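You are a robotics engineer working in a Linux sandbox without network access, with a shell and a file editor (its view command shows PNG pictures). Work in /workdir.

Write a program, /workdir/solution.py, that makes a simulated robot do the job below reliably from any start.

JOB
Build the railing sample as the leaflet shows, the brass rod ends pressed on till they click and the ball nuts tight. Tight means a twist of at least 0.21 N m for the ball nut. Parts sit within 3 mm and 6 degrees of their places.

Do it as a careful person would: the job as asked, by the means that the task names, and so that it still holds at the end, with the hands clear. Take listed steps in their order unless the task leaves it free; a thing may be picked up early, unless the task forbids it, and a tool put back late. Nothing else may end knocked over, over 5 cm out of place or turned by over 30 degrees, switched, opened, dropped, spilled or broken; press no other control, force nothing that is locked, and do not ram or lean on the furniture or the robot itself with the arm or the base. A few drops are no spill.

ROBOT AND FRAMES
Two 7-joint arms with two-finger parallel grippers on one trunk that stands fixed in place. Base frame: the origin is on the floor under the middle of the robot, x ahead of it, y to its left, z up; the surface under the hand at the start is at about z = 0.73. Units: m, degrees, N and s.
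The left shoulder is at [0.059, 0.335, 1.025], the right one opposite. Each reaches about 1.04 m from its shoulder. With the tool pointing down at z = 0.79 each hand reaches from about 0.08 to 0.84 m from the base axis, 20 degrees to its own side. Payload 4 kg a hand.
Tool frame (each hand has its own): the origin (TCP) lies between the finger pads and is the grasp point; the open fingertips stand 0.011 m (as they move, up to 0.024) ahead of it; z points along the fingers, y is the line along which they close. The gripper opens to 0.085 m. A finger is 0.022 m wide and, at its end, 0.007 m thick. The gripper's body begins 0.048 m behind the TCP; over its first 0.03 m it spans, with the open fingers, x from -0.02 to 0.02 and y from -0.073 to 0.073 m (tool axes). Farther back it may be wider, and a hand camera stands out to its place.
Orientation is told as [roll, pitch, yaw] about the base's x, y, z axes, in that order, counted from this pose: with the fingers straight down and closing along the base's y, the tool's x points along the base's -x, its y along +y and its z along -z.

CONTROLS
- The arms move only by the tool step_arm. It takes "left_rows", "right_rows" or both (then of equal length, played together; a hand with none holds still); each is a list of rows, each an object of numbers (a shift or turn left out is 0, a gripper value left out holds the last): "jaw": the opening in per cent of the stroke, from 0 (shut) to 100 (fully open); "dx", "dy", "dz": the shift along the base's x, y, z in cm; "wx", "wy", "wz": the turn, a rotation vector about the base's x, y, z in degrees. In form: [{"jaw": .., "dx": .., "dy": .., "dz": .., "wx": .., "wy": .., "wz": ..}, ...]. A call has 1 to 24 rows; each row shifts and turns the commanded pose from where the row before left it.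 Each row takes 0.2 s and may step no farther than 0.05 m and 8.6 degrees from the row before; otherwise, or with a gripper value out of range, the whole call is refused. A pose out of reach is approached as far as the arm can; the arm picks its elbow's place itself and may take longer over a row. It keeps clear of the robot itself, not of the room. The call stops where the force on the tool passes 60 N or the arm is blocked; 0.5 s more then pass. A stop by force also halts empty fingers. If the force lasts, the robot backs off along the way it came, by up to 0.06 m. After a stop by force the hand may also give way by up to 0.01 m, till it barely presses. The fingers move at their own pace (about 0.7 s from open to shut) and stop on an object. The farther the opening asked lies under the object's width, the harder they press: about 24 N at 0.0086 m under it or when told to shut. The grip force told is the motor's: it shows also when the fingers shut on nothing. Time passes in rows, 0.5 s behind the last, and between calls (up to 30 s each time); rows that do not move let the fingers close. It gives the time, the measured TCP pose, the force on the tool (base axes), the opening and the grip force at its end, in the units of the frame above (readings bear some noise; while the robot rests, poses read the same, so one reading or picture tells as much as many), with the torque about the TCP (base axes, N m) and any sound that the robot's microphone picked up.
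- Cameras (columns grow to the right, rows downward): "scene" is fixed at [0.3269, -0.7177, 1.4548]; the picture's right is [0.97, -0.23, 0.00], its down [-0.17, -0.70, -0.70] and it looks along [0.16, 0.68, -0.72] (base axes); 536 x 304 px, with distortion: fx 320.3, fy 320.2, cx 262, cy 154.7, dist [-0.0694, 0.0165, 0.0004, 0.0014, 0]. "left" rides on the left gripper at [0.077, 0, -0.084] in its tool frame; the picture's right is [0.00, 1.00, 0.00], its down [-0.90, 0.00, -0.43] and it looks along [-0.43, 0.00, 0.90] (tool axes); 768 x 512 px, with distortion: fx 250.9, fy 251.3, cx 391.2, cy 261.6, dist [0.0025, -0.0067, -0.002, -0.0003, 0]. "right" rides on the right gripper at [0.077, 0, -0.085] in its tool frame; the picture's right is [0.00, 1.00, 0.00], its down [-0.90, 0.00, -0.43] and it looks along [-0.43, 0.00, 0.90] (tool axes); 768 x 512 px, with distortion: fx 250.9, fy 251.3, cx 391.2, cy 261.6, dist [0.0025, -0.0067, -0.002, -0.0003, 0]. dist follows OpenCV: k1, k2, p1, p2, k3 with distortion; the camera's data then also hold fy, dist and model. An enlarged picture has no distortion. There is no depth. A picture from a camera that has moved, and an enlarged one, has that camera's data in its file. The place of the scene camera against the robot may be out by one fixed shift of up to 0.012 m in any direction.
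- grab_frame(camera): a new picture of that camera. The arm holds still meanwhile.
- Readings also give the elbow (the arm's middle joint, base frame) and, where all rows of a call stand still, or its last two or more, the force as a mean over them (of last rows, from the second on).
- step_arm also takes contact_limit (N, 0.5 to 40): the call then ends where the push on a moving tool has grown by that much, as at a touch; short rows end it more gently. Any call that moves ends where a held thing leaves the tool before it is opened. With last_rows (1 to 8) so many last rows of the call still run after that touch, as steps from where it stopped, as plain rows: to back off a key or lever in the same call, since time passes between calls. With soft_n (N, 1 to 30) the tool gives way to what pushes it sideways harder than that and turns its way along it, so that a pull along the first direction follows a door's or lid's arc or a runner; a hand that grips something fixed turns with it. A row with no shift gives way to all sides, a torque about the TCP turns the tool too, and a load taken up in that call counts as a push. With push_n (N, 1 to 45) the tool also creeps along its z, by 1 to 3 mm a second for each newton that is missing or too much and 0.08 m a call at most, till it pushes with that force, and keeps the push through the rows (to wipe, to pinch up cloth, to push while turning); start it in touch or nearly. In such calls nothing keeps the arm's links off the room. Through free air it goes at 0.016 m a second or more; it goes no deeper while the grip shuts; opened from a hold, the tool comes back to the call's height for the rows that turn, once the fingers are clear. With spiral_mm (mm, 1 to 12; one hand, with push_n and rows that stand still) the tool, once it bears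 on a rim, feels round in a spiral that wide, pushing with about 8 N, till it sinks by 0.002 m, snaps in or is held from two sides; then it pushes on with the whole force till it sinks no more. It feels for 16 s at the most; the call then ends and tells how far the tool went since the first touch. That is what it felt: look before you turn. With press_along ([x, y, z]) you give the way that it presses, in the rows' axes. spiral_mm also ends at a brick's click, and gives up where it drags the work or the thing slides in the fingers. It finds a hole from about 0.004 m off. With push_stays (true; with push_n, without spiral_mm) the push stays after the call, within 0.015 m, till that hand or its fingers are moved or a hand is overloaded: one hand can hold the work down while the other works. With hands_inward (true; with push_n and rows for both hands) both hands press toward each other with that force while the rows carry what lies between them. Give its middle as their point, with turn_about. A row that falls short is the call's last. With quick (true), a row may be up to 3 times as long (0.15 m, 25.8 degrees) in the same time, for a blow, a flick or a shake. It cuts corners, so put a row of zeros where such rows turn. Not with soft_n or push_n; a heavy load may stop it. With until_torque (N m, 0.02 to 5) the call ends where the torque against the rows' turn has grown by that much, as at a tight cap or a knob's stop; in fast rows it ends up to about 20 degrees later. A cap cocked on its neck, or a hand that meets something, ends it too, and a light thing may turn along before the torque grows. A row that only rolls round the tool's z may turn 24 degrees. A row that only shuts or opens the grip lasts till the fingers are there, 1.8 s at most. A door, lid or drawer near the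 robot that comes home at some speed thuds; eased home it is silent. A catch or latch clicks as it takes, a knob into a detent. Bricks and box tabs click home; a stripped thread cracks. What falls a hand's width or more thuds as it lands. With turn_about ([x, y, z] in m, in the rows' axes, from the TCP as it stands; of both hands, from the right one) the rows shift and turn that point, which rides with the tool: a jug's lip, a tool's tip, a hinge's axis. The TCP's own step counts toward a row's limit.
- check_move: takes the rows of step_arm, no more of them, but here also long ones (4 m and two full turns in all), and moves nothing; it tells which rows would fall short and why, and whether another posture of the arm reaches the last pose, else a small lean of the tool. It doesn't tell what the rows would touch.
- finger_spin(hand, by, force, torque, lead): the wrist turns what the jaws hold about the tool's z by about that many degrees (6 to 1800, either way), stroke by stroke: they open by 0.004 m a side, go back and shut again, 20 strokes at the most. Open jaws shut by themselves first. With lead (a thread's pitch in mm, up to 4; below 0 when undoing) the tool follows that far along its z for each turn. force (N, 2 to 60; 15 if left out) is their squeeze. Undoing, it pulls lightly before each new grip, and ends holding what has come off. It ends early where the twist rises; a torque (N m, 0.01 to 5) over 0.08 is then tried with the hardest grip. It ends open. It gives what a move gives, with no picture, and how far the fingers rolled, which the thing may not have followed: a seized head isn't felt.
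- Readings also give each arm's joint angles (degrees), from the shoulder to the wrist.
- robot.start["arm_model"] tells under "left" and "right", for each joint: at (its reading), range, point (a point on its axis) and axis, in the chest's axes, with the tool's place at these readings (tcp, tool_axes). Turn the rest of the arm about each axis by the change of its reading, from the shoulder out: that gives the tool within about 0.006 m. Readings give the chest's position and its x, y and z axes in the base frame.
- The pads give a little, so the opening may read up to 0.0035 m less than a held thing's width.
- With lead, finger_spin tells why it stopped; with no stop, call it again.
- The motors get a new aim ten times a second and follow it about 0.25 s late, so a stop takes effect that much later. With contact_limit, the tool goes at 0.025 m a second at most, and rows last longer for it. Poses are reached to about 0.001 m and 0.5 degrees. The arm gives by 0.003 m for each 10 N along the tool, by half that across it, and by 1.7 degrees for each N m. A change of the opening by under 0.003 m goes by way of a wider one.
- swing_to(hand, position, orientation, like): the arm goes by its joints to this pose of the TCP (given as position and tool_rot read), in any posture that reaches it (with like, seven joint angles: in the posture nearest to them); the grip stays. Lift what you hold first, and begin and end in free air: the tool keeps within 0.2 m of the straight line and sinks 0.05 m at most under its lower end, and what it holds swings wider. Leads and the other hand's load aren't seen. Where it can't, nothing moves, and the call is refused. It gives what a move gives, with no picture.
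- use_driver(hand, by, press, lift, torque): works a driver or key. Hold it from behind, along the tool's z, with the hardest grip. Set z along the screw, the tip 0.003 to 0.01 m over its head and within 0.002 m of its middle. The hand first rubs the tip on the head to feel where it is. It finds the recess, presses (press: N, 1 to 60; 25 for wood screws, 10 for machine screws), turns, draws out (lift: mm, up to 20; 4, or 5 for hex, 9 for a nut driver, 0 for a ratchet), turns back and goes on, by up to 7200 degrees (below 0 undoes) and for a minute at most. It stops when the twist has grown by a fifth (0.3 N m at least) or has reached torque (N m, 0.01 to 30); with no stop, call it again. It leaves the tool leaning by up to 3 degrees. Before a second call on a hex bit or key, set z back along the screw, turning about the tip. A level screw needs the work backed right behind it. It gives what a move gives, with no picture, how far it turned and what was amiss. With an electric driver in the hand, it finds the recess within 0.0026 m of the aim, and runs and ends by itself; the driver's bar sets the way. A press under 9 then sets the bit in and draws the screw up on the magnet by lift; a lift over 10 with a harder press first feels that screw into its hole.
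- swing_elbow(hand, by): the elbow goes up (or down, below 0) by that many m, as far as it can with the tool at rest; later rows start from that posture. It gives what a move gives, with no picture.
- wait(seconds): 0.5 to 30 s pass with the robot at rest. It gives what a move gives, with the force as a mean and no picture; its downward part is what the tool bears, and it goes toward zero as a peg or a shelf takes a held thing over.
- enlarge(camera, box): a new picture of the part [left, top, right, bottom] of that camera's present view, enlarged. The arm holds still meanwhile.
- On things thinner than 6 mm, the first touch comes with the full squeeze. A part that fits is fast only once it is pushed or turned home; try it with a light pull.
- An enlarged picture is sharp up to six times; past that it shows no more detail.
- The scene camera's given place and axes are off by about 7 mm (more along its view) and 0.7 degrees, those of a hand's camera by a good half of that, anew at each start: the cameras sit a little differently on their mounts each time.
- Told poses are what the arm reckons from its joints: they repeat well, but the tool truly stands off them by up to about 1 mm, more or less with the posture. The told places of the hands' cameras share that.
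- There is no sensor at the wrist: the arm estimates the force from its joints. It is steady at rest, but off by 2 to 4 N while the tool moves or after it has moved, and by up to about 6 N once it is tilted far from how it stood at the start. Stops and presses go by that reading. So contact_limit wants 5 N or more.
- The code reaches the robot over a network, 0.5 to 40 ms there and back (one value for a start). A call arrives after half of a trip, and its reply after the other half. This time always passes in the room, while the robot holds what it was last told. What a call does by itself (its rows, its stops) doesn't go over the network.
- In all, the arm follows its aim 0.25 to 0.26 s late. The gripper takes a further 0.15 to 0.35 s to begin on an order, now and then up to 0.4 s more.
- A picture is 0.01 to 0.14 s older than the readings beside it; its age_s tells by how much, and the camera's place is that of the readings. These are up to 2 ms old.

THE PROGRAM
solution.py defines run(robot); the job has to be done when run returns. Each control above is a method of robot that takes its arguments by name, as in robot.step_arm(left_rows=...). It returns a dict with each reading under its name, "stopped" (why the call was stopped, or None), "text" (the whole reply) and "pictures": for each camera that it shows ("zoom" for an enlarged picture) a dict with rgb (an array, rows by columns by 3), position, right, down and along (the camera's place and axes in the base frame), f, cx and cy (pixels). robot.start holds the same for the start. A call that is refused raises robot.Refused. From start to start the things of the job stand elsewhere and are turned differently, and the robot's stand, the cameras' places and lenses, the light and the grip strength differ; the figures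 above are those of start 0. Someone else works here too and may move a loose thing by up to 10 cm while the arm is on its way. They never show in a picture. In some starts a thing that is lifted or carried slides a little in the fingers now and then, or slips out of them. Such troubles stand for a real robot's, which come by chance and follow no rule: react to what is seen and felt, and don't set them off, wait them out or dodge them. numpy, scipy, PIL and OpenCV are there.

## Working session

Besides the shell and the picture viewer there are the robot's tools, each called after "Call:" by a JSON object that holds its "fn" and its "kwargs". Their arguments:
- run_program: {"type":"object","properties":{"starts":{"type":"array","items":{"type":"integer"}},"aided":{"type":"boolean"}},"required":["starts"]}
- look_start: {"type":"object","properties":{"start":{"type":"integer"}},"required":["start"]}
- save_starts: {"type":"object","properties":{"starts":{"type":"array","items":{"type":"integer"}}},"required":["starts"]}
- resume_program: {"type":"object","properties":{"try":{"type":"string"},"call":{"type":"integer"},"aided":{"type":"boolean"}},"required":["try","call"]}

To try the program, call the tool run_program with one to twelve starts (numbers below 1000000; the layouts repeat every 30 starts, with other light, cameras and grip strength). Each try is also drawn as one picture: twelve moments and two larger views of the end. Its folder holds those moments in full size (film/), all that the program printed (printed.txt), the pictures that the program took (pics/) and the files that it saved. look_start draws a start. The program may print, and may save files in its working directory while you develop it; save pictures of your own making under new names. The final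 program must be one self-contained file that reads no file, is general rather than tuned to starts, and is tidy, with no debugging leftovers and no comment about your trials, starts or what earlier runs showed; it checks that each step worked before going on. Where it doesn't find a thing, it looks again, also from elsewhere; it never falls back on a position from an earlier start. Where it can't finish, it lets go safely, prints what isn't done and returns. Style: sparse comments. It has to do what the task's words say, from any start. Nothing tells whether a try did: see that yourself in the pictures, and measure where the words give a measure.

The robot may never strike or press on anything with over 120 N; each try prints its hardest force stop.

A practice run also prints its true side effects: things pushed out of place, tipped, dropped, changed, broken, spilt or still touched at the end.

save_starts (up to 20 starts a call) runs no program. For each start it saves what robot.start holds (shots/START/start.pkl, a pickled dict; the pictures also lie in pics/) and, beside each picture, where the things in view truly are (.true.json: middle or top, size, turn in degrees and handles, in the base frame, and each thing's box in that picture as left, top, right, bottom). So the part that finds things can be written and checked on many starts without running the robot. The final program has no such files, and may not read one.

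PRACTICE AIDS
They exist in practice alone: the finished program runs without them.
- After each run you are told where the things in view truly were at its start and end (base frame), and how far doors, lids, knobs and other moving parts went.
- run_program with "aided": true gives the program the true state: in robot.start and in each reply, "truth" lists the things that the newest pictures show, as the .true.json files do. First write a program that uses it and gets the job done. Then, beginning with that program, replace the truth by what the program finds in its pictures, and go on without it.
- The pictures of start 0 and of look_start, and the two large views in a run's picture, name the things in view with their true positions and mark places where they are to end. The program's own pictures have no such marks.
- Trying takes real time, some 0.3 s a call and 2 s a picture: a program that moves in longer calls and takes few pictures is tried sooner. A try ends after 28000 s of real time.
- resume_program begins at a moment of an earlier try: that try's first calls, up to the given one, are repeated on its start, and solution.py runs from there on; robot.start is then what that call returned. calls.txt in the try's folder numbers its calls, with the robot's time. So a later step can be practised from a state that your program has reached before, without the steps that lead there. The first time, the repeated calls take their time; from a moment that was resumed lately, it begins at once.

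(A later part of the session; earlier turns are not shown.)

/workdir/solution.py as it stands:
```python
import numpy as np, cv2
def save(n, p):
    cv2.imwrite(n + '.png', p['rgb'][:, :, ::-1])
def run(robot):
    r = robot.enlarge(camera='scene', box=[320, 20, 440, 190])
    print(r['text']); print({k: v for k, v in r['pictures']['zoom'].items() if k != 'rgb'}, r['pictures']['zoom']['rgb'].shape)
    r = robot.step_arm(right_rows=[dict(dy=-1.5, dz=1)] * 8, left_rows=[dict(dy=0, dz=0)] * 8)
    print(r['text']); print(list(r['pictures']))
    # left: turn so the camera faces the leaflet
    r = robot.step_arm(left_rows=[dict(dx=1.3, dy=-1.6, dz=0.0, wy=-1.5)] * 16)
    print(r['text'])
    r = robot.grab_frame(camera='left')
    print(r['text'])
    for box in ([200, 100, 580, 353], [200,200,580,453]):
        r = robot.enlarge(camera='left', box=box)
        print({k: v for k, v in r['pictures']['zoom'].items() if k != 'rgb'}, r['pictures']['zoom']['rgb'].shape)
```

View /workdir/runs/003_start0/film.png

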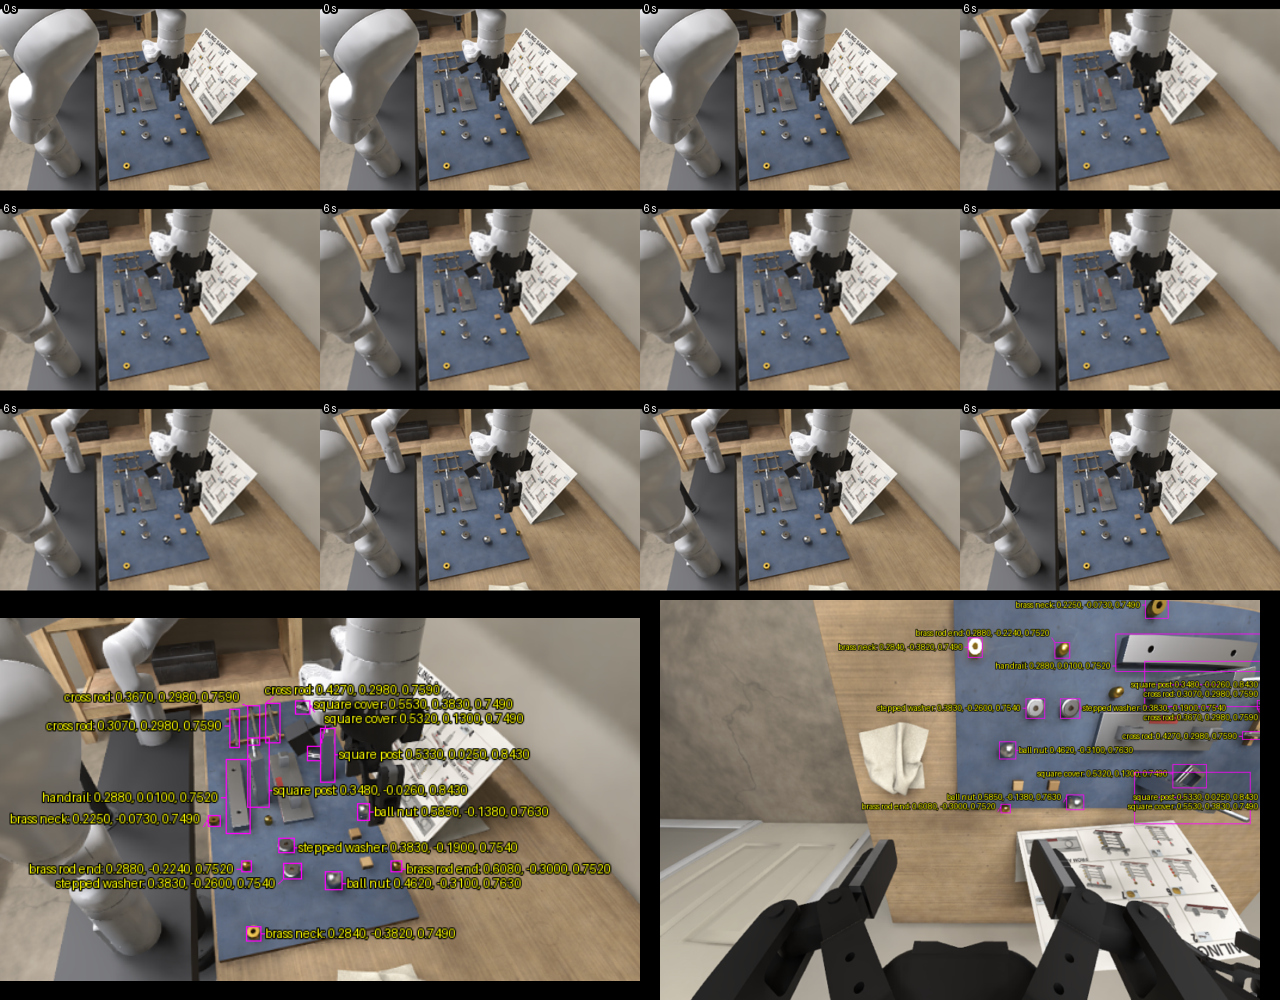

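```bash
cd /workdir; python3 -c "
import cv2
for n in ['005_left','006_zoom','007_zoom']:
    im=cv2.imread(f'runs/003_start0/pics/{n}.png'); cv2.imwrite(f'pics/{n}.png',cv2.resize(im[::-1,::-1],None,fx=1.5,fy=1.5,interpolation=cv2.INTER_CUBIC))
"
```

```text
(no output)
```

View /workdir/pics/006_zoom.png

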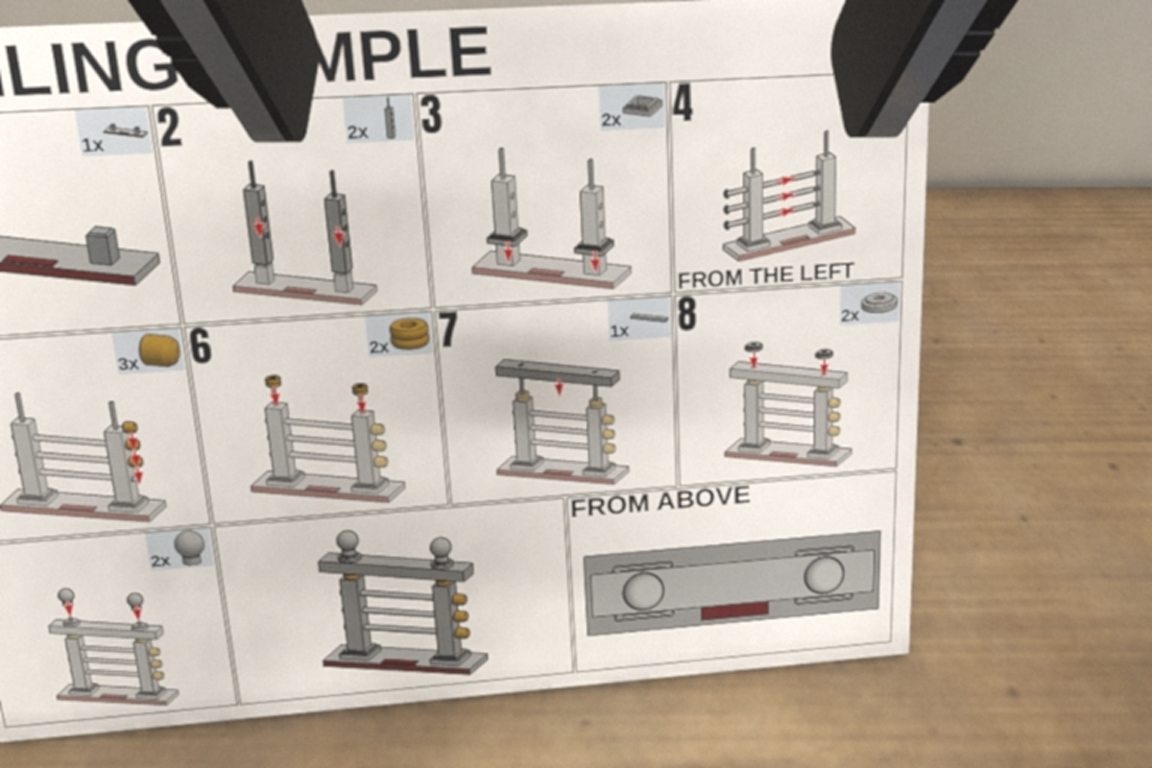

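```bash
cd /workdir; python3 -c "
import cv2,numpy as np
ims=[]
for s in range(10):
    im=cv2.imread(f'shots/{s}/pics/000_right.png')[:380]
    cv2.putText(im,str(s),(10,30),0,1,(0,255,255),2)
    ims.append(cv2.resize(im,None,fx=0.85,fy=0.85,interpolation=cv2.INTER_AREA))
cv2.imwrite('pics/m.png',np.vstack([np.hstack(ims[i:i+2]) for i in range(0,10,2)]))
import pickle
for s in range(10):
    d=pickle.load(open(f'shots/{s}/start.pkl','rb'))
    print(s,d['left_position'],d['left_tool_rot'],d['right_position'],d['right_tool_rot'],[ (c,p['position'].tolist() if c=='scene' else '',p['f'],p['rgb'].shape[:2]) for c,p in d['pictures'].items()])
"
```

```text
0 [0.4317, 0.1586, 1.0592] [0.0, 0.0, 0.0] [0.4668, -0.2794, 1.0241] [0.1, 0.1, 0.0] [('scene', [0.3269, -0.7177, 1.4548], 320.3, (304, 536)), ('right', '', 250.9, (512, 768)), ('left', '', 250.9, (512, 768))]
1 [0.437, 0.1437, 1.092] [0.0, 0.0, 0.1] [0.4235, -0.1789, 1.0978] [0.0, 0.0, 0.0] [('scene', [0.1951, 0.7187, 1.4343], 270.8, (304, 536)), ('right', '', 250.9, (512, 768)), ('left', '', 250.9, (512, 768))]
2 [0.375, 0.0311, 1.0234] [0.0, 0.0, 0.1] [0.4948, -0.3409, 1.0123] [0.1, -0.1, 0.1] [('scene', [0.1549, 1.0136, 1.6463], 392.9, (304, 536)), ('right', '', 250.9, (512, 768)), ('left', '', 250.9, (512, 768))]
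3 [0.4501, 0.0946, 1.0656] [0.0, 0.0, 0.0] [0.492, -0.4125, 1.0202] [0.0, -0.1, 0.1] [('scene', [0.2162, 0.7207, 1.4883], 261.9, (304, 536)), ('right', '', 250.9, (512, 768)), ('left', '', 250.9, (512, 768))]
4 [0.4523, 0.0803, 1.055] [0.1, 0.0, -0.1] [0.4473, -0.4393, 1.0887] [0.0, -0.1, 0.0] [('scene', [0.1046, -0.587, 1.6374], 370.3, (304, 536)), ('right', '', 250.9, (512, 768)), ('left', '', 250.9, (512, 768))]
5 [0.5097, 0.188, 1.0406] [0.0, 0.0, 0.0] [0.4894, -0.2367, 1.0442] [0.0, -0.1, 0.0] [('scene', [-0.1795, -0.3617, 1.3723], 392.9, (304, 536)), ('right', '', 250.9, (512, 768)), ('left', '', 250.9, (512, 768))]
6 [0.4473, 0.1055, 1.035] [0.0, 0.0, 0.0] [0.4213, -0.1851, 1.1036] [0.0, -0.1, 0.0] [('scene', [0.1624, 0.9566, 1.7007], 392.9, (304, 536)), ('right', '', 250.9, (512, 768)), ('left', '', 250.9, (512, 768))]
7 [0.4509, 0.0898, 1.1009] [-0.1, 0.0, 0.3] [0.4155, -0.1962, 1.0935] [0.0, 0.0, 0.1] [('scene', [0.1445, 0.8909, 1.8036], 391.9, (304, 536)), ('right', '', 250.9, (512, 768)), ('left', '', 250.9, (512, 768))]
8 [0.454, 0.0717, 1.0909] [0.0, 0.0, 0.0] [0.5074, -0.3681, 1.0203] [0.0, -0.1, 0.1] [('scene', [0.177, 0.0028, 1.8389], 310.0, (304, 536)), ('right', '', 250.9, (512, 768)), ('left', '', 250.9, (512, 768))]
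9 [0.5344, -0.0986, 1.0187] [0.0, 0.0, 0.0] [0.485, -0.5855, 1.0693] [0.0, 0.0, -0.1] [('scene', [-0.1763, -0.8387, 1.8054], 392.9, (304, 536)), ('right', '', 250.9, (512, 768)), ('left', '', 250.9, (512, 768))]
```

View /workdir/pics/m.png

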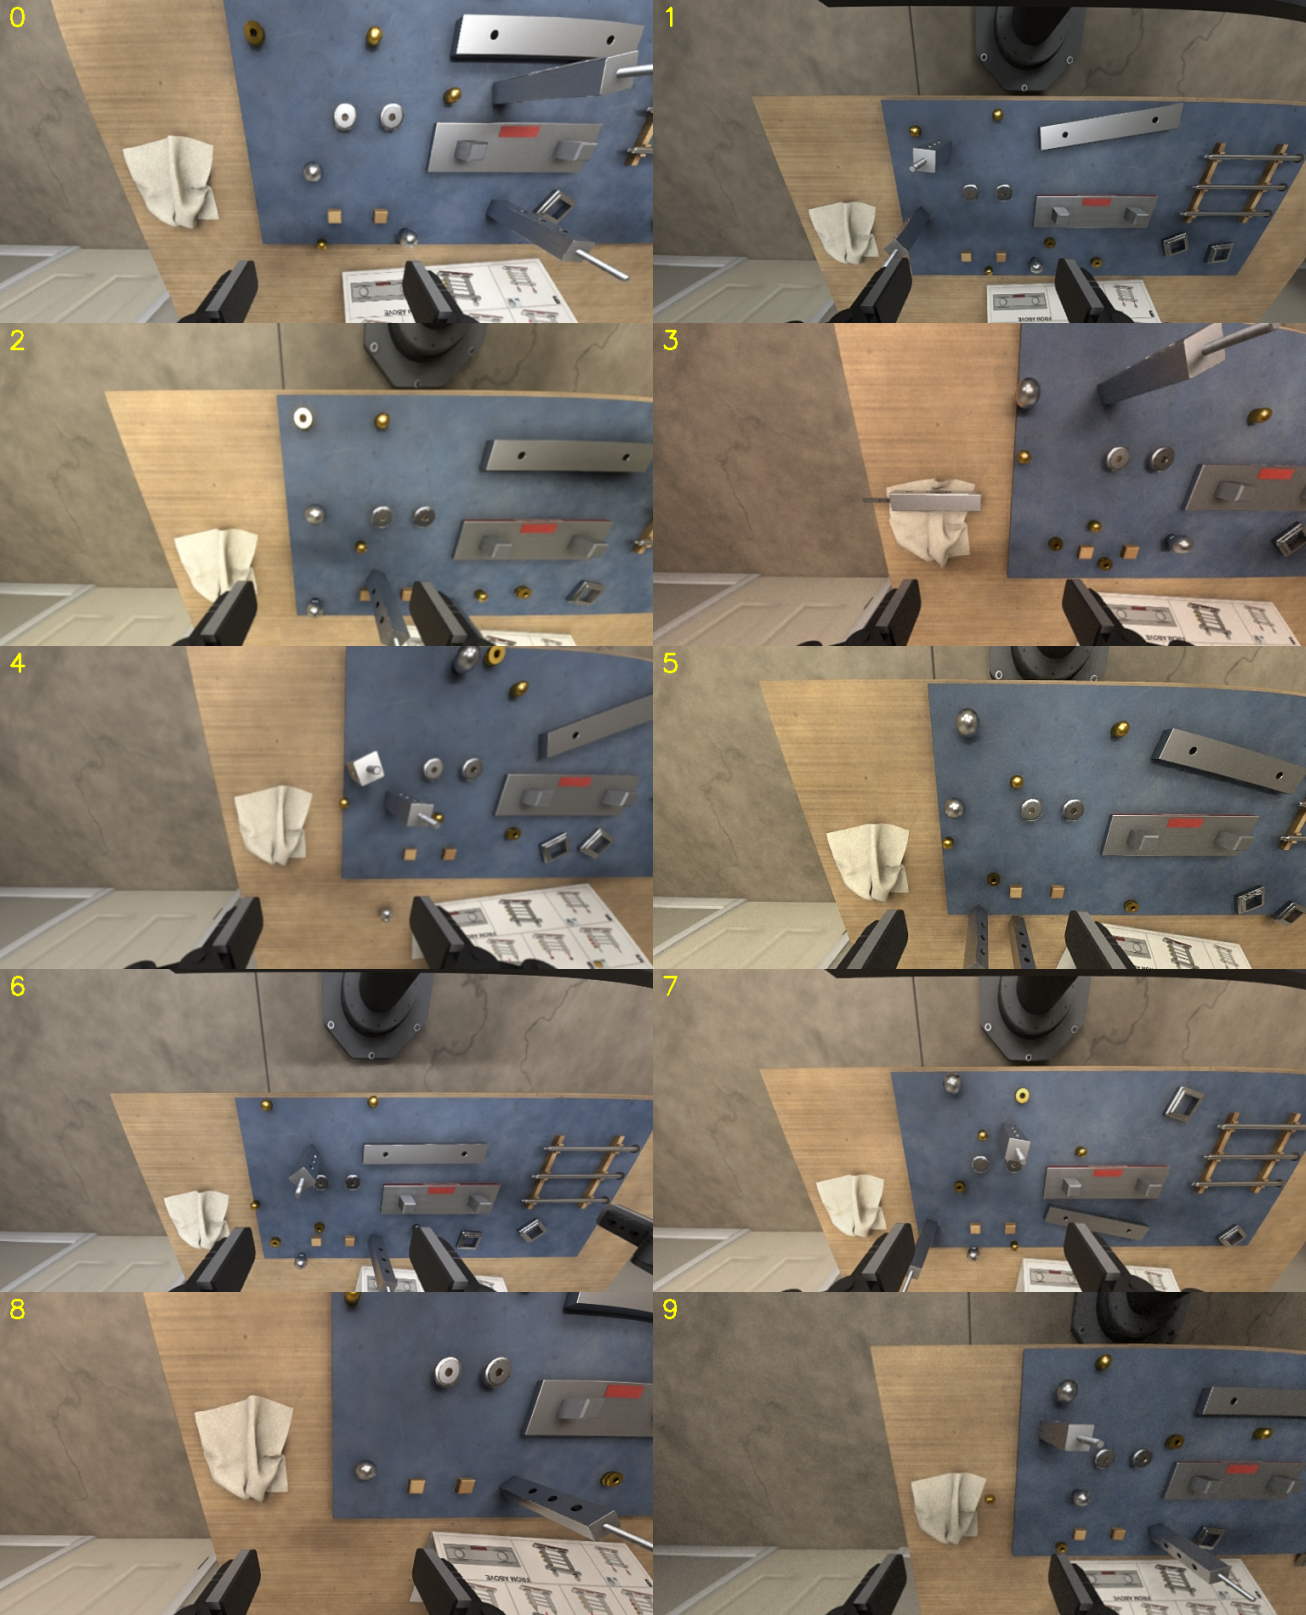

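```bash
mkdir -p /workdir/dev; cd /workdir/dev; cat > probe_lib.py <<'EOF'
import numpy as np, cv2, pickle
from scipy.spatial.transform import Rotation as Rot
R0 = np.diag([-1., 1, -1])
def rpy(r, p, y): return Rot.from_euler('xyz', [r, p, y], degrees=True).as_matrix() @ R0
def ori(yaw, tilt=0): return Rot.from_euler('z', yaw, degrees=True).as_matrix() @ Rot.from_euler('y', -tilt, degrees=True).as_matrix() @ R0
def to_rpy(R): return Rot.from_matrix(R @ R0).as_euler('xyz', degrees=True).tolist()
class Arm:
    def __init__(s, robot, side):
        s.robot, s.side = robot, side
        s.r = robot.start
        s.sync()
    def sync(s):
        s.p = np.array(s.r[s.side + '_position']); s.R = rpy(*s.r[s.side + '_tool_rot'])
    @property
    def pos(s): return np.array(s.r[s.side + '_position'])
    def rows(s, p, R=None, step=0.04, jaw=None, astep=8):
        R = s.R if R is None else R
        d = np.array(p) - s.p; w = Rot.from_matrix(R @ s.R.T).as_rotvec(degrees=True)
        n = int(max(1, np.ceil(np.linalg.norm(d) / step), np.ceil(np.linalg.norm(w) / astep)))
        row = dict(zip(['dx', 'dy', 'dz', 'wx', 'wy', 'wz'], map(float, np.r_[d * 100, w] / n)))
        if jaw is not None: row['jaw'] = jaw
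        s.p, s.R = np.array(p, float), R
        return [row] * n
    def go(s, p, R=None, step=0.04, jaw=None, astep=8, rest=1, **kw):
        rows = s.rows(p, R, step, jaw, astep) + [{'dx': 0}] * rest
        for i in range(0, len(rows), 24):
            s.r = s.robot.step_arm(**{s.side + '_rows': rows[i:i + 24]}, **kw)
            if s.r['stopped']:
                print('STOP', s.side, s.r['stopped']); s.sync(); break
        return s.r
    def by(s, d, **kw): return s.go(s.p + np.array(d), **kw)
    def jaw(s, v):
        s.r = s.robot.step_arm(**{s.side + '_rows': [{'jaw': v}] + [{'dx': 0}] * 3}); return s.r
    def brief(s, tag=''):
        r, h = s.r, s.side
        print(tag, h, 't', r['t'], 'p', r[h + '_position'], 'rot', r[h + '_tool_rot'], 'F', r[h + '_wrist_force'], 'T', r[h + '_wrist_torque'], 'op', r[h + '_opening'], r[h + '_grasp_force'], 'q', r[h + '_joint angles'], r['stopped'] or '', [l for l in r['text'].split('\n') if not l.startswith(('left', 'right', 'chest', 't:'))])
    def cam(s):
        return s.p + s.R @ [0.077, 0, -0.0845], s.R @ np.array([[0, 1, 0], [-.903, 0, -.43], [-.43, 0, .903]]).T
    def zoom(s, X, half, name):
        c, C = s.cam(); v = C.T @ (np.array(X) - c)
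        u = 250.9 * v[:2] / v[2] + [391.2, 261.6]; h = 250.9 * half / v[2]
        box = [int(u[0] - 1.5 * h), int(u[1] - h), int(u[0] + 1.5 * h), int(u[1] + h)]
        box = [max(box[0], 0), max(box[1], 0), min(box[2], 768), min(box[3], 512)]
        z = s.robot.enlarge(camera=s.side, box=box)
        pic = z['pictures']['zoom']; pic['tool'] = (s.pos, s.r[s.side + '_tool_rot']); pic['truth'] = z.get('truth')
        pickle.dump(pic, open(name + '.pkl', 'wb')); cv2.imwrite(name + '.png', pic['rgb'][:, :, ::-1]); print(name, box, z['text'], pic['rgb'].shape)
        return pic
    def view(s, X, dist, yaw, tilt, up=12):
        R = ori(yaw, tilt); a = np.radians(25.5 - up)
        cam = np.array(X) - dist * (R @ [-np.sin(a), 0, np.cos(a)])
        return cam - R @ [0.077, 0, -0.0845], R
EOF
cat > p1.py <<'EOF'
def run(robot):
    L, R = Arm(robot, 'left'), Arm(robot, 'right')
    print([t['name'] for t in robot.start['truth']])
    L.go([0.45, 0.33, 1.08])
    R.go([0.45, -0.3, 1.06])
    def shot(A, X, dist, yaw, tilt, half, name, up=12):
        p, Rm = A.view(X, dist, yaw, tilt, up)
        A.go([A.p[0], A.p[1], max(A.p[2], 1.0)])
        A.go([p[0], p[1], max(p[2], 1.0)], Rm)
        A.go(p, Rm, rest=2); A.brief(name)
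        A.zoom(X, half, name)
    shot(R, [0.383, -0.225, 0.755], 0.2, 0, 35, 0.04, 'washer')
    shot(R, [0.288, -0.224, 0.752], 0.19, -90, 40, 0.025, 'end')
    shot(R, [0.284, -0.382, 0.749], 0.2, -120, 40, 0.025, 'neck')
    shot(R, [0.462, -0.31, 0.763], 0.22, -90, 45, 0.03, 'nut')
    shot(R, [0.533, 0.025, 0.85], 0.32, 60, 55, 0.11, 'post')
    R.go([R.p[0], R.p[1], 1.05]); R.go([0.45, -0.3, 1.06], ori(0))
    shot(L, [0.367, 0.39, 0.759], 0.19, 0, 10, 0.03, 'rodhead')
    shot(L, [0.367, 0.21, 0.759], 0.19, 0, 10, 0.03, 'rodtip')
    shot(L, [0.532, 0.13, 0.749], 0.2, -40, 25, 0.04, 'cover')
    shot(L, [0.433, 0.085, 0.76], 0.22, -70, 35, 0.05, 'spigot')
    shot(L, [0.288, 0.085, 0.76], 0.2, -70, 10, 0.05, 'rail')
    L.go([L.p[0], L.p[1], 1.05]); 
    shot(L, [0.75, 0.03, 0.87], 0.37, 0, 20, 0.15, 'leaflet')
EOF
cat probe_lib.py p1.py > ../solution.py
```

```text
(no output)
```

Call:
{"fn": "run_program", "kwargs": {"starts": [0], "aided": true}}

```text
start 0: the program ran to its end; ended at 65 s after 49 calls; force stops 0; side effects: none; picture: runs/004_start0/film.png
truly, at the start (base frame, m): square post middle [0.348, -0.026, 0.843], turned 15.0 degrees; square cover middle [0.532, 0.13, 0.749], turned -117.0 degrees; brass neck middle [0.284, -0.382, 0.749], turned -96.0 degrees; stepped washer middle [0.383, -0.19, 0.754], turned -90.0 degrees; square post middle [0.533, 0.025, 0.843], turned 174.0 degrees; square cover middle [0.553, 0.383, 0.749], turned 132.0 degrees; brass neck middle [0.225, -0.073, 0.749], turned -98.0 degrees; stepped washer middle [0.383, -0.26, 0.754], turned -90.0 degrees; handrail middle [0.288, 0.01, 0.752], turned -90.0 degrees; cross rod middle [0.307, 0.298, 0.759], turned 0.0 degrees; cross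 rod middle [0.367, 0.298, 0.759], turned 0.0 degrees; cross rod middle [0.427, 0.298, 0.759], turned 0.0 degrees; ball nut middle [0.585, -0.138, 0.763], turned 171.0 degrees; ball nut middle [0.462, -0.31, 0.763], turned -136.0 degrees; brass rod end middle [0.288, -0.224, 0.752], turned 14.0 degrees; brass rod end middle [0.608, -0.3, 0.752], turned -60.0 degrees
truly, at the end (base frame, m): square post middle [0.348, -0.026, 0.843], turned 15.0 degrees; square cover middle [0.532, 0.13, 0.749], turned -117.0 degrees; brass neck middle [0.284, -0.382, 0.749], turned -96.0 degrees; stepped washer middle [0.383, -0.19, 0.754], turned -90.0 degrees; square post middle [0.533, 0.025, 0.843], turned 174.0 degrees; square cover middle [0.553, 0.383, 0.749], turned 132.0 degrees; brass neck middle [0.225, -0.073, 0.749], turned -98.0 degrees; stepped washer middle [0.383, -0.26, 0.754], turned -90.0 degrees; handrail middle [0.288, 0.01, 0.752], turned -90.0 degrees; cross rod middle [0.307, 0.298, 0.759], turned 0.0 degrees; cross rod middle [0.367, 0.298, 0.759], turned 0.0 degrees; cross rod middle [0.427, 0.298, 0.759], turned 0.0 degrees; ball nut middle [0.585, -0.138, 0.763], turned 171.0 degrees; ball nut middle [0.462, -0.31, 0.763], turned -136.0 degrees; brass rod end middle [0.288, -0.224, 0.752], turned 14.0 degrees; brass rod end middle [0.608, -0.3, 0.752], turned -60.0 degrees
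.6, 106.9, 7.2, 74.9, 48.3]  []
end [340, 174, 441, 242] 7.56 times; it has an f, cx and cy of its own (512, 768, 3)
neck right t 18.2 p [0.3085, -0.3405, 0.9428] rot [0.0, -40.0, -120.1] F [1.0, 0.6, -1.1] T [-0.09, 0.24, -0.11] op 0.0851 0.1 q [-119.7, -33.7, -124.1, 112.1, 5.4, 71.7, 53.7]  []
neck [343, 176, 439, 240] 8.00 times; it has an f, cx and cy of its own (512, 768, 3)
nut right t 23.3 p [0.4624, -0.2364, 0.963] rot [0.1, -45.1, -90.1] F [0.8, 0.5, -2.0] T [-0.25, 0.05, -0.06] op 0.0851 0.1 q [-117.8, -44.2, -132.8, 87.2, 11.4, 76.9, 66.1]  []
nut [338, 173, 443, 243] 7.32 times; it has an f, cx and cy of its own (512, 768, 3)
post right t 30.7 p [0.4416, -0.1331, 1.0723] rot [0.1, -55.2, 59.8] F [2.0, -1.0, -0.1] T [0.27, 0.1, 0.33] op 0.0851 0.1 q [-56.5, 66.4, -120.9, 126.0, 74.1, 46.8, 153.8]  []
post [258, 120, 523, 296] 2.90 times; it has an f, cx and cy of its own (512, 768, 3)
rodhead left t 39.1 p [0.3819, 0.3899, 0.8634] rot [-0.1, -10.0, 0.0] F [0.3, 1.0, 0.2] T [-0.11, 0.08, 0.15] op 0.0851 0.1 q [-59.7, 26.9, -61.2, 131.4, 45.7, 32.6, 144.8]  []
rodhead [330, 167, 451, 248] 6.35 times; it has an f, cx and cy of its own (512, 768, 3)
rodtip left t 44.1 p [0.3818, 0.2095, 0.864] rot [0.0, -10.0, 0.0] F [-0.9, 1.9, 0.4] T [-0.28, -0.11, 0.27] op 0.0851 0.0 q [-19.0, 27.1, -56.5, 128.3, 49.6, 37.7, 106.6]  []
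rodtip [330, 167, 451, 248] 6.35 times; it has an f, cx and cy of its own (512, 768, 3)
cover left t 49.3 p [0.5179, 0.1418, 0.8615] rot [0.2, -24.8, -39.9] F [0.2, 1.5, -1.7] T [-0.39, -0.02, 0.17] op 0.0851 0.0 q [-22.1, 41.4, -57.4, 116.3, 67.9, 27.8, 140.7]  []
cover [314, 157, 468, 259] 4.99 times; it has an f, cx and cy of its own (512, 768, 3)
spigot left t 53.9 p [0.414, 0.1346, 0.8809] rot [0.0, -35.0, -69.9] F [-0.8, 1.9, -0.1] T [-0.14, -0.13, 0.13] op 0.0851 0.0 q [-44.3, 68.8, -95.0, 130.5, 82.8, 46.7, 158.8]  []
spigot [303, 150, 478, 266] 4.39 times; it has an f, cx and cy of its own (512, 768, 3)
rail left t 58.6 p [0.2914, 0.0751, 0.8745] rot [0.0, -10.1, -69.9] F [-0.2, 1.1, 0.1] T [-0.09, -0.14, 0.27] op 0.0851 0.1 q [-10.3, 44.4, -83.4, 127.1, 60.2, 52.1, 142.0]  []
rail [295, 144, 487, 272] 4.00 times; it has an f, cx and cy of its own (512, 768, 3)
leaflet left t 65.3 p [0.6468, 0.0297, 1.126] rot [-0.1, -20.0, 0.1] F [-2.3, 1.0, 0.2] T [-0.15, -0.45, 0.01] op 0.0851 0.0 q [14.6, 46.3, -59.8, 39.8, 56.1, 94.0, 132.7]  []
leaflet [235, 104, 547, 312] 2.46 times; it has an f, cx and cy of its own (512, 768, 3)
```

```bash
cd /workdir; ls runs/004_start0; head -3 runs/004_start0/printed.txt; cat > dev/mont.py <<'EOF'
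import sys,cv2,numpy as np,os
def mont(files,out,cols=2,scale=1.0,flip=False):
    ims=[]
    for f in files:
        im=cv2.imread(f) if isinstance(f,str) else f
        if flip: im=im[::-1,::-1].copy()
        im=cv2.resize(im,(int(768*scale),int(768*scale*im.shape[0]/im.shape[1])),interpolation=cv2.INTER_AREA)
        if isinstance(f,str): cv2.putText(im,os.path.basename(f)[:-4],(5,16),0,0.5,(0,255,255),1)
        ims.append(im)
    h=max(i.shape[0] for i in ims)
    ims=[np.pad(i,((0,h-i.shape[0]),(0,0),(0,0))) for i in ims]
    while len(ims)%cols: ims.append(np.zeros_like(ims[0]))
    cv2.imwrite(out,np.vstack([np.hstack(ims[i:i+cols]) for i in range(0,len(ims),cols)]))
if __name__=='__main__':
    mont(sys.argv[4:],'/workdir/pics/m.png',int(sys.argv[1]),float(sys.argv[2]),sys.argv[3]=='f')
EOF
cd runs/004_start0; python3 ../../dev/mont.py 2 0.9 f washer.png end.png neck.png nut.png post.png cover.png
```

```text
calls.txt
cover.pkl
cover.png
end.pkl
end.png
film
film.png
leaflet.pkl
leaflet.png
neck.pkl
neck.png
nut.pkl
nut.png
pics
post.pkl
post.png
printed.txt
rail.pkl
rail.png
rodhead.pkl
rodhead.png
rodtip.pkl
rodtip.png
solution.py
spigot.pkl
spigot.png
washer.pkl
washer.png
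['square post', 'square cover', 'brass neck', 'stepped washer', 'square post', 'square cover', 'brass neck', 'stepped washer', 'handrail', 'cross rod', 'cross rod', 'cross rod', 'ball nut', 'ball nut', 'brass rod end', 'brass rod end']
washer right t 7.0 p [0.3454, -0.2251, 0.953] rot [0.1, -35.0, -0.3] F [-0.3, -2.6, -1.3] T [0.34, -0.09, 0.2] op 0.0851 0.1 q [-68.8, 13.4, -119.4, 145.0, 71.2, 39.7, 73.8]  []
washer [314, 157, 468, 259] 4.99 times; it has an f, cx and cy of its own (512, 768, 3)
```

View /workdir/pics/m.png

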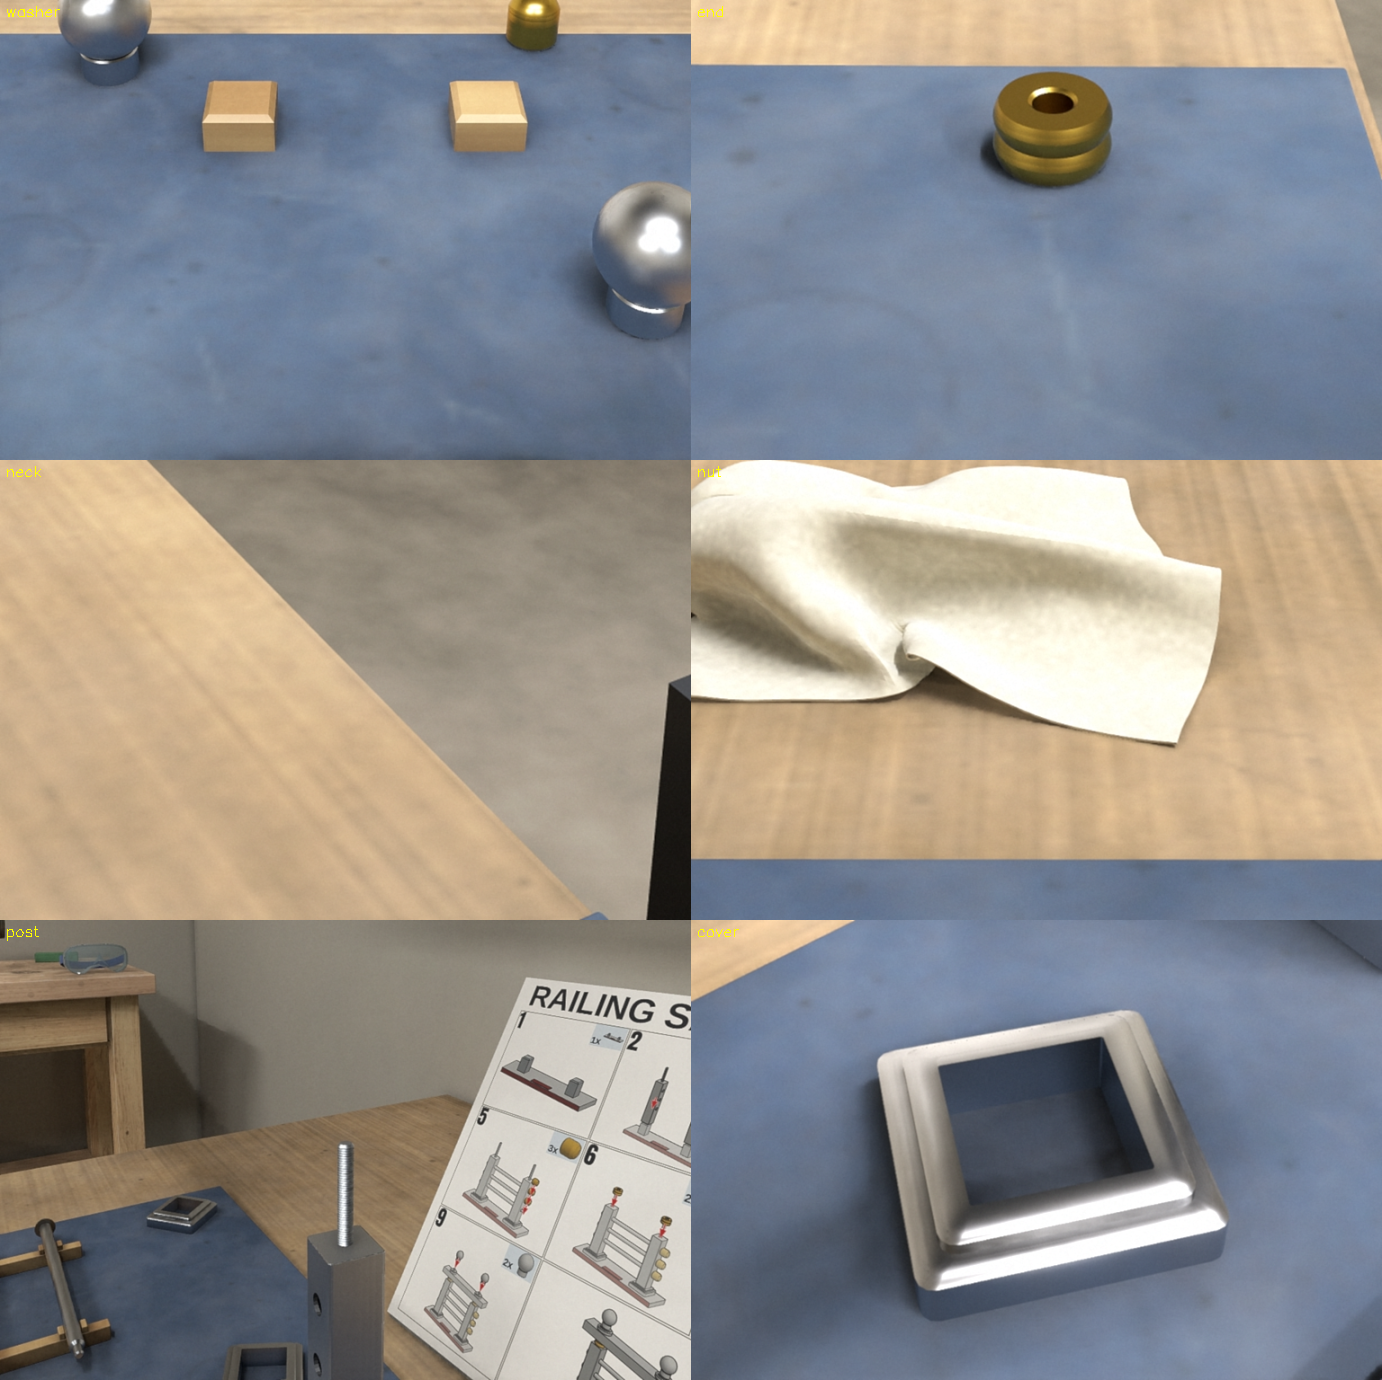

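```bash
cd /workdir/runs/004_start0; python3 ../../dev/mont.py 2 0.9 f rodhead.png rodtip.png spigot.png rail.png; python3 -c "
import cv2
im=cv2.imread('leaflet.png'); cv2.imwrite('/workdir/pics/l.png',cv2.resize(im[::-1,::-1],None,fx=1.6,fy=1.6,interpolation=cv2.INTER_CUBIC))"
```

```text
(no output)
```

View /workdir/pics/m.png

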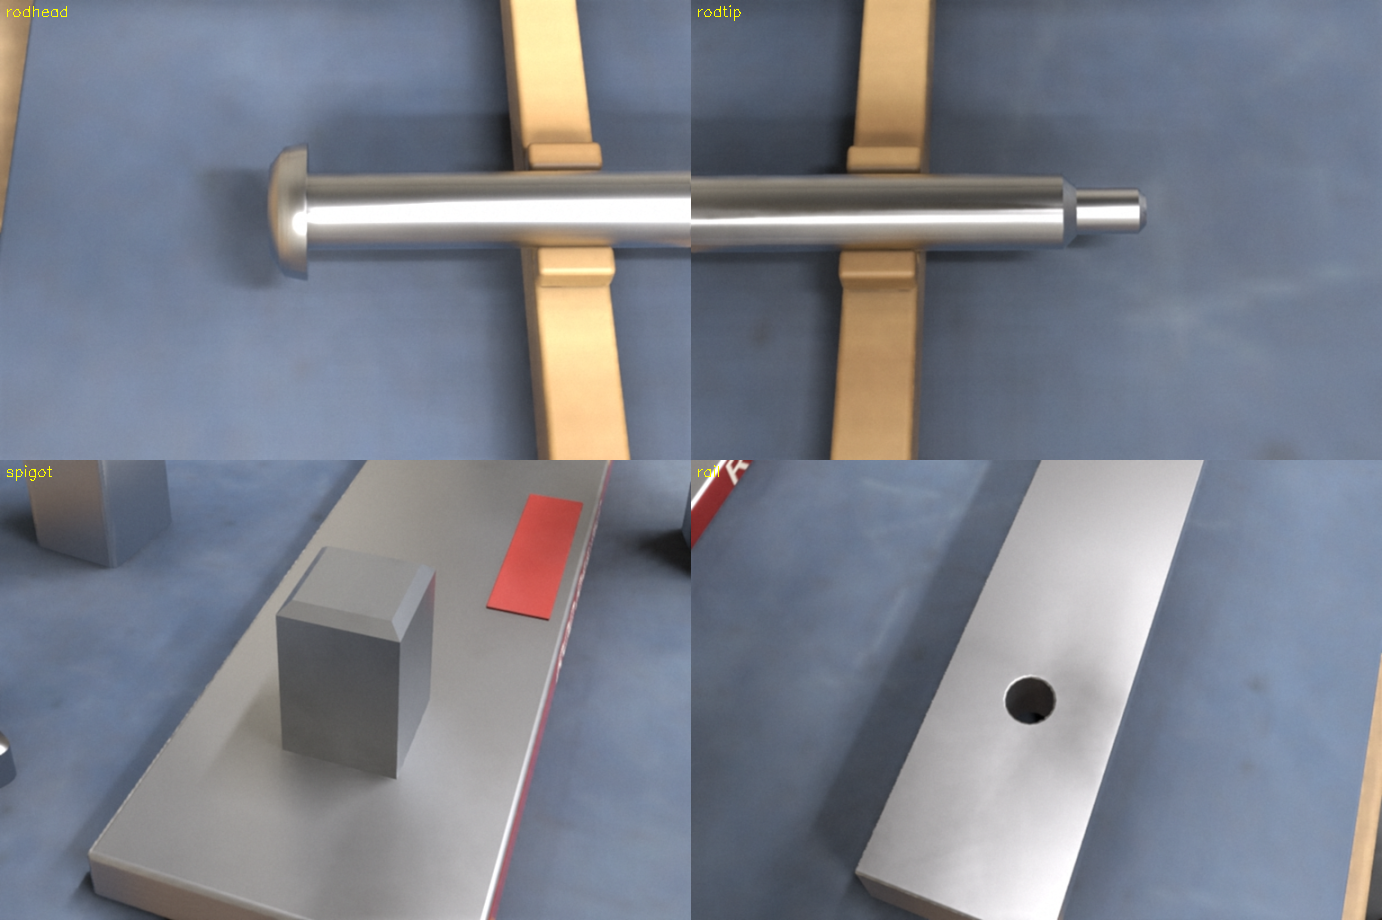

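View /workdir/pics/l.png

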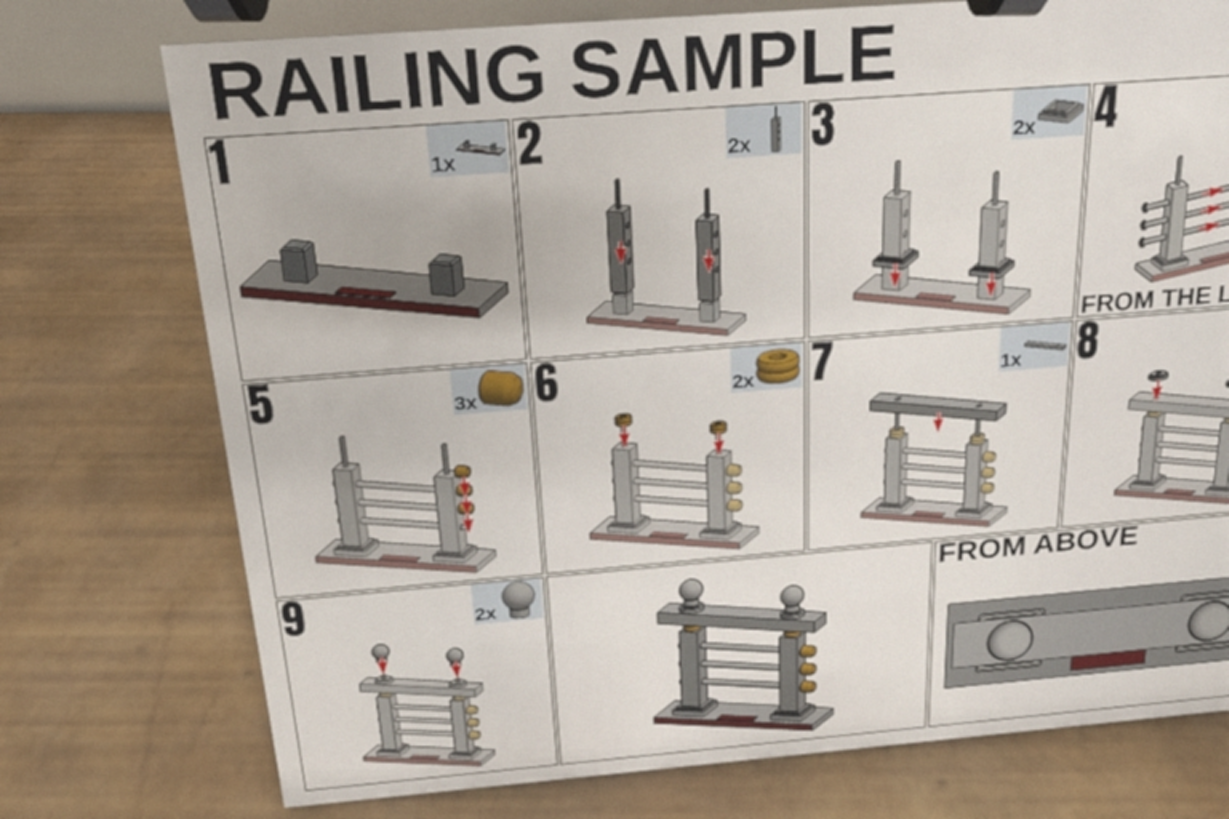

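```bash
cd /workdir/runs/004_start0; python3 - <<'EOF'
import pickle, numpy as np
def load(n): return pickle.load(open(n+'.pkl','rb'))
for n in ['spigot','washer','post','rodtip']:
    p=load(n); print(n,[(t['name'],t['centre']) for t in p['truth']])
def hit(p,u,v,z,s=0.9,off=(0,0)):
    u=767-(u-off[0])/s; v=511-(v-off[1])/s
    d=p['along']+p['right']*(u-p['cx'])/p['f']+p['down']*(v-p['cy'])/p['f']
    return np.round((p['position']+d*(z-p['position'][2])/d[2])*1000,1)
p=load('rodhead')
for uv in [(268,212),(308,145),(308,279),(400,176),(400,250)]: print(hit(p,*uv,0.759))
p=load('rodtip')
for uv in [(1147,212),(1140,190),(1140,233),(1076,190),(1063,178),(1063,247)]: print(hit(p,*uv,0.759,off=(691,0)))
p=load('spigot')
print('spigot')
for uv in [(282,749),(397,778),(431,700),(90,855),(487,607),(549,618),(582,503),(530,495)]: print(hit(p,*uv,0.752,off=(0,460)))
for z in (0.78,0.785,0.79):
  for uv in [(277,617),(400,641),(436,570)]: print(z,hit(p,*uv,z,off=(0,460)))
p=load('rail')
for uv in [(1005,700),(1056,700),(857,872)]: print(hit(p,*uv,0.762,off=(691,460)))
EOF
cat printed.txt | cut -c1-220 | head -5
```

```text
spigot [('square post', [0.348, -0.026, 0.843]), ('square cover', [0.532, 0.13, 0.749]), ('brass neck', [0.284, -0.382, 0.749]), ('stepped washer', [0.383, -0.19, 0.754]), ('square post', [0.533, 0.025, 0.843]), ('square cover', [0.553, 0.383, 0.749]), ('brass neck', [0.225, -0.073, 0.749]), ('stepped washer', [0.383, -0.26, 0.754]), ('handrail', [0.288, 0.01, 0.752]), ('cross rod', [0.307, 0.298, 0.759]), ('cross rod', [0.367, 0.298, 0.759]), ('cross rod', [0.427, 0.298, 0.759]), ('ball nut', [0.585, -0.138, 0.763]), ('ball nut', [0.462, -0.31, 0.763]), ('brass rod end', [0.288, -0.224, 0.752]), ('brass rod end', [0.608, -0.3, 0.752])]
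washer [('square post', [0.348, -0.026, 0.843]), ('square cover', [0.532, 0.13, 0.749]), ('brass neck', [0.284, -0.382, 0.749]), ('stepped washer', [0.383, -0.19, 0.754]), ('square post', [0.533, 0.025, 0.843]), ('square cover', [0.553, 0.383, 0.749]), ('brass neck', [0.225, -0.073, 0.749]), ('stepped washer', [0.383, -0.26, 0.754]), ('handrail', [0.288, 0.01, 0.752]), ('cross rod', [0.307, 0.298, 0.759]), ('cross rod', [0.367, 0.298, 0.759]), ('cross rod', [0.427, 0.298, 0.759]), ('ball nut', [0.585, -0.138, 0.763]), ('ball nut', [0.462, -0.31, 0.763]), ('brass rod end', [0.288, -0.224, 0.752]), ('brass rod end', [0.608, -0.3, 0.752])]
post [('square post', [0.348, -0.026, 0.843]), ('square cover', [0.532, 0.13, 0.749]), ('brass neck', [0.284, -0.382, 0.749]), ('stepped washer', [0.383, -0.19, 0.754]), ('square post', [0.533, 0.025, 0.843]), ('square cover', [0.553, 0.383, 0.749]), ('brass neck', [0.225, -0.073, 0.749]), ('stepped washer', [0.383, -0.26, 0.754]), ('handrail', [0.288, 0.01, 0.752]), ('cross rod', [0.307, 0.298, 0.759]), ('cross rod', [0.367, 0.298, 0.759]), ('cross rod', [0.427, 0.298, 0.759]), ('ball nut', [0.585, -0.138, 0.763]), ('ball nut', [0.462, -0.31, 0.763]), ('brass rod end', [0.288, -0.224, 0.752]), ('brass rod end', [0.608, -0.3, 0.752])]
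rodtip [('square post', [0.348, -0.026, 0.843]), ('square cover', [0.532, 0.13, 0.749]), ('brass neck', [0.284, -0.382, 0.749]), ('stepped washer', [0.383, -0.19, 0.754]), ('square post', [0.533, 0.025, 0.843]), ('square cover', [0.553, 0.383, 0.749]), ('brass neck', [0.225, -0.073, 0.749]), ('stepped washer', [0.383, -0.26, 0.754]), ('handrail', [0.288, 0.01, 0.752]), ('cross rod', [0.307, 0.298, 0.759]), ('cross rod', [0.367, 0.298, 0.759]), ('cross rod', [0.427, 0.298, 0.759]), ('ball nut', [0.585, -0.138, 0.763]), ('ball nut', [0.462, -0.31, 0.763]), ('brass rod end', [0.288, -0.224, 0.752]), ('brass rod end', [0.608, -0.3, 0.752])]
[368.8 399.6 759. ]
[378.4 394.5 759. ]
[359.6 394.3 759. ]
[373.9 382.2 759. ]
[363.5 382.5 759. ]
[369.1 194.5 759. ]
[372.2 195.3 759. ]
[366.2 195.5 759. ]
[372.2 203.7 759. ]
[373.9 205.4 759. ]
[364.2 205.5 759. ]
spigot
[440.8  97.9 752. ]
[415.4  97.3 752. ]
[415.1  72.3 752. ]
[464.1 135.6 752. ]
[411.   33.8 752. ]
[395.2  33.  752. ]
[395.6 -27.1 752. ]
[411.3 -26.4 752. ]
0.78 [444.6  89.4 780. ]
0.78 [418.4  88.2 780. ]
0.78 [418.2  61.7 780. ]
0.785 [441.9  95.4 785. ]
0.785 [416.7  94.2 785. ]
0.785 [416.5  68.8 785. ]
0.79 [439.1 101.3 790. ]
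0.79 [415.  100.2 790. ]
0.79 [414.8  75.8 790. ]
[292.3  89.9 762. ]
[282.   86.2 762. ]
[306.2 132.1 762. ]
['square post', 'square cover', 'brass neck', 'stepped washer', 'square post', 'square cover', 'brass neck', 'stepped washer', 'handrail', 'cross rod', 'cross rod', 'cross rod', 'ball nut', 'ball nut', 'brass rod end', '
washer right t 7.0 p [0.3454, -0.2251, 0.953] rot [0.1, -35.0, -0.3] F [-0.3, -2.6, -1.3] T [0.34, -0.09, 0.2] op 0.0851 0.1 q [-68.8, 13.4, -119.4, 145.0, 71.2, 39.7, 73.8]  []
washer [314, 157, 468, 259] 4.99 times; it has an f, cx and cy of its own (512, 768, 3)
end right t 13.4 p [0.2889, -0.1843, 0.9398] rot [-0.2, -39.8, -89.8] F [0.4, -0.6, -1.0] T [-0.16, 0.12, -0.11] op 0.0851 0.1 q [-95.8, -33.5, -134.6, 106.9, 7.2, 74.9, 48.3]  []
end [340, 174, 441, 242] 7.56 times; it has an f, cx and cy of its own (512, 768, 3)
```

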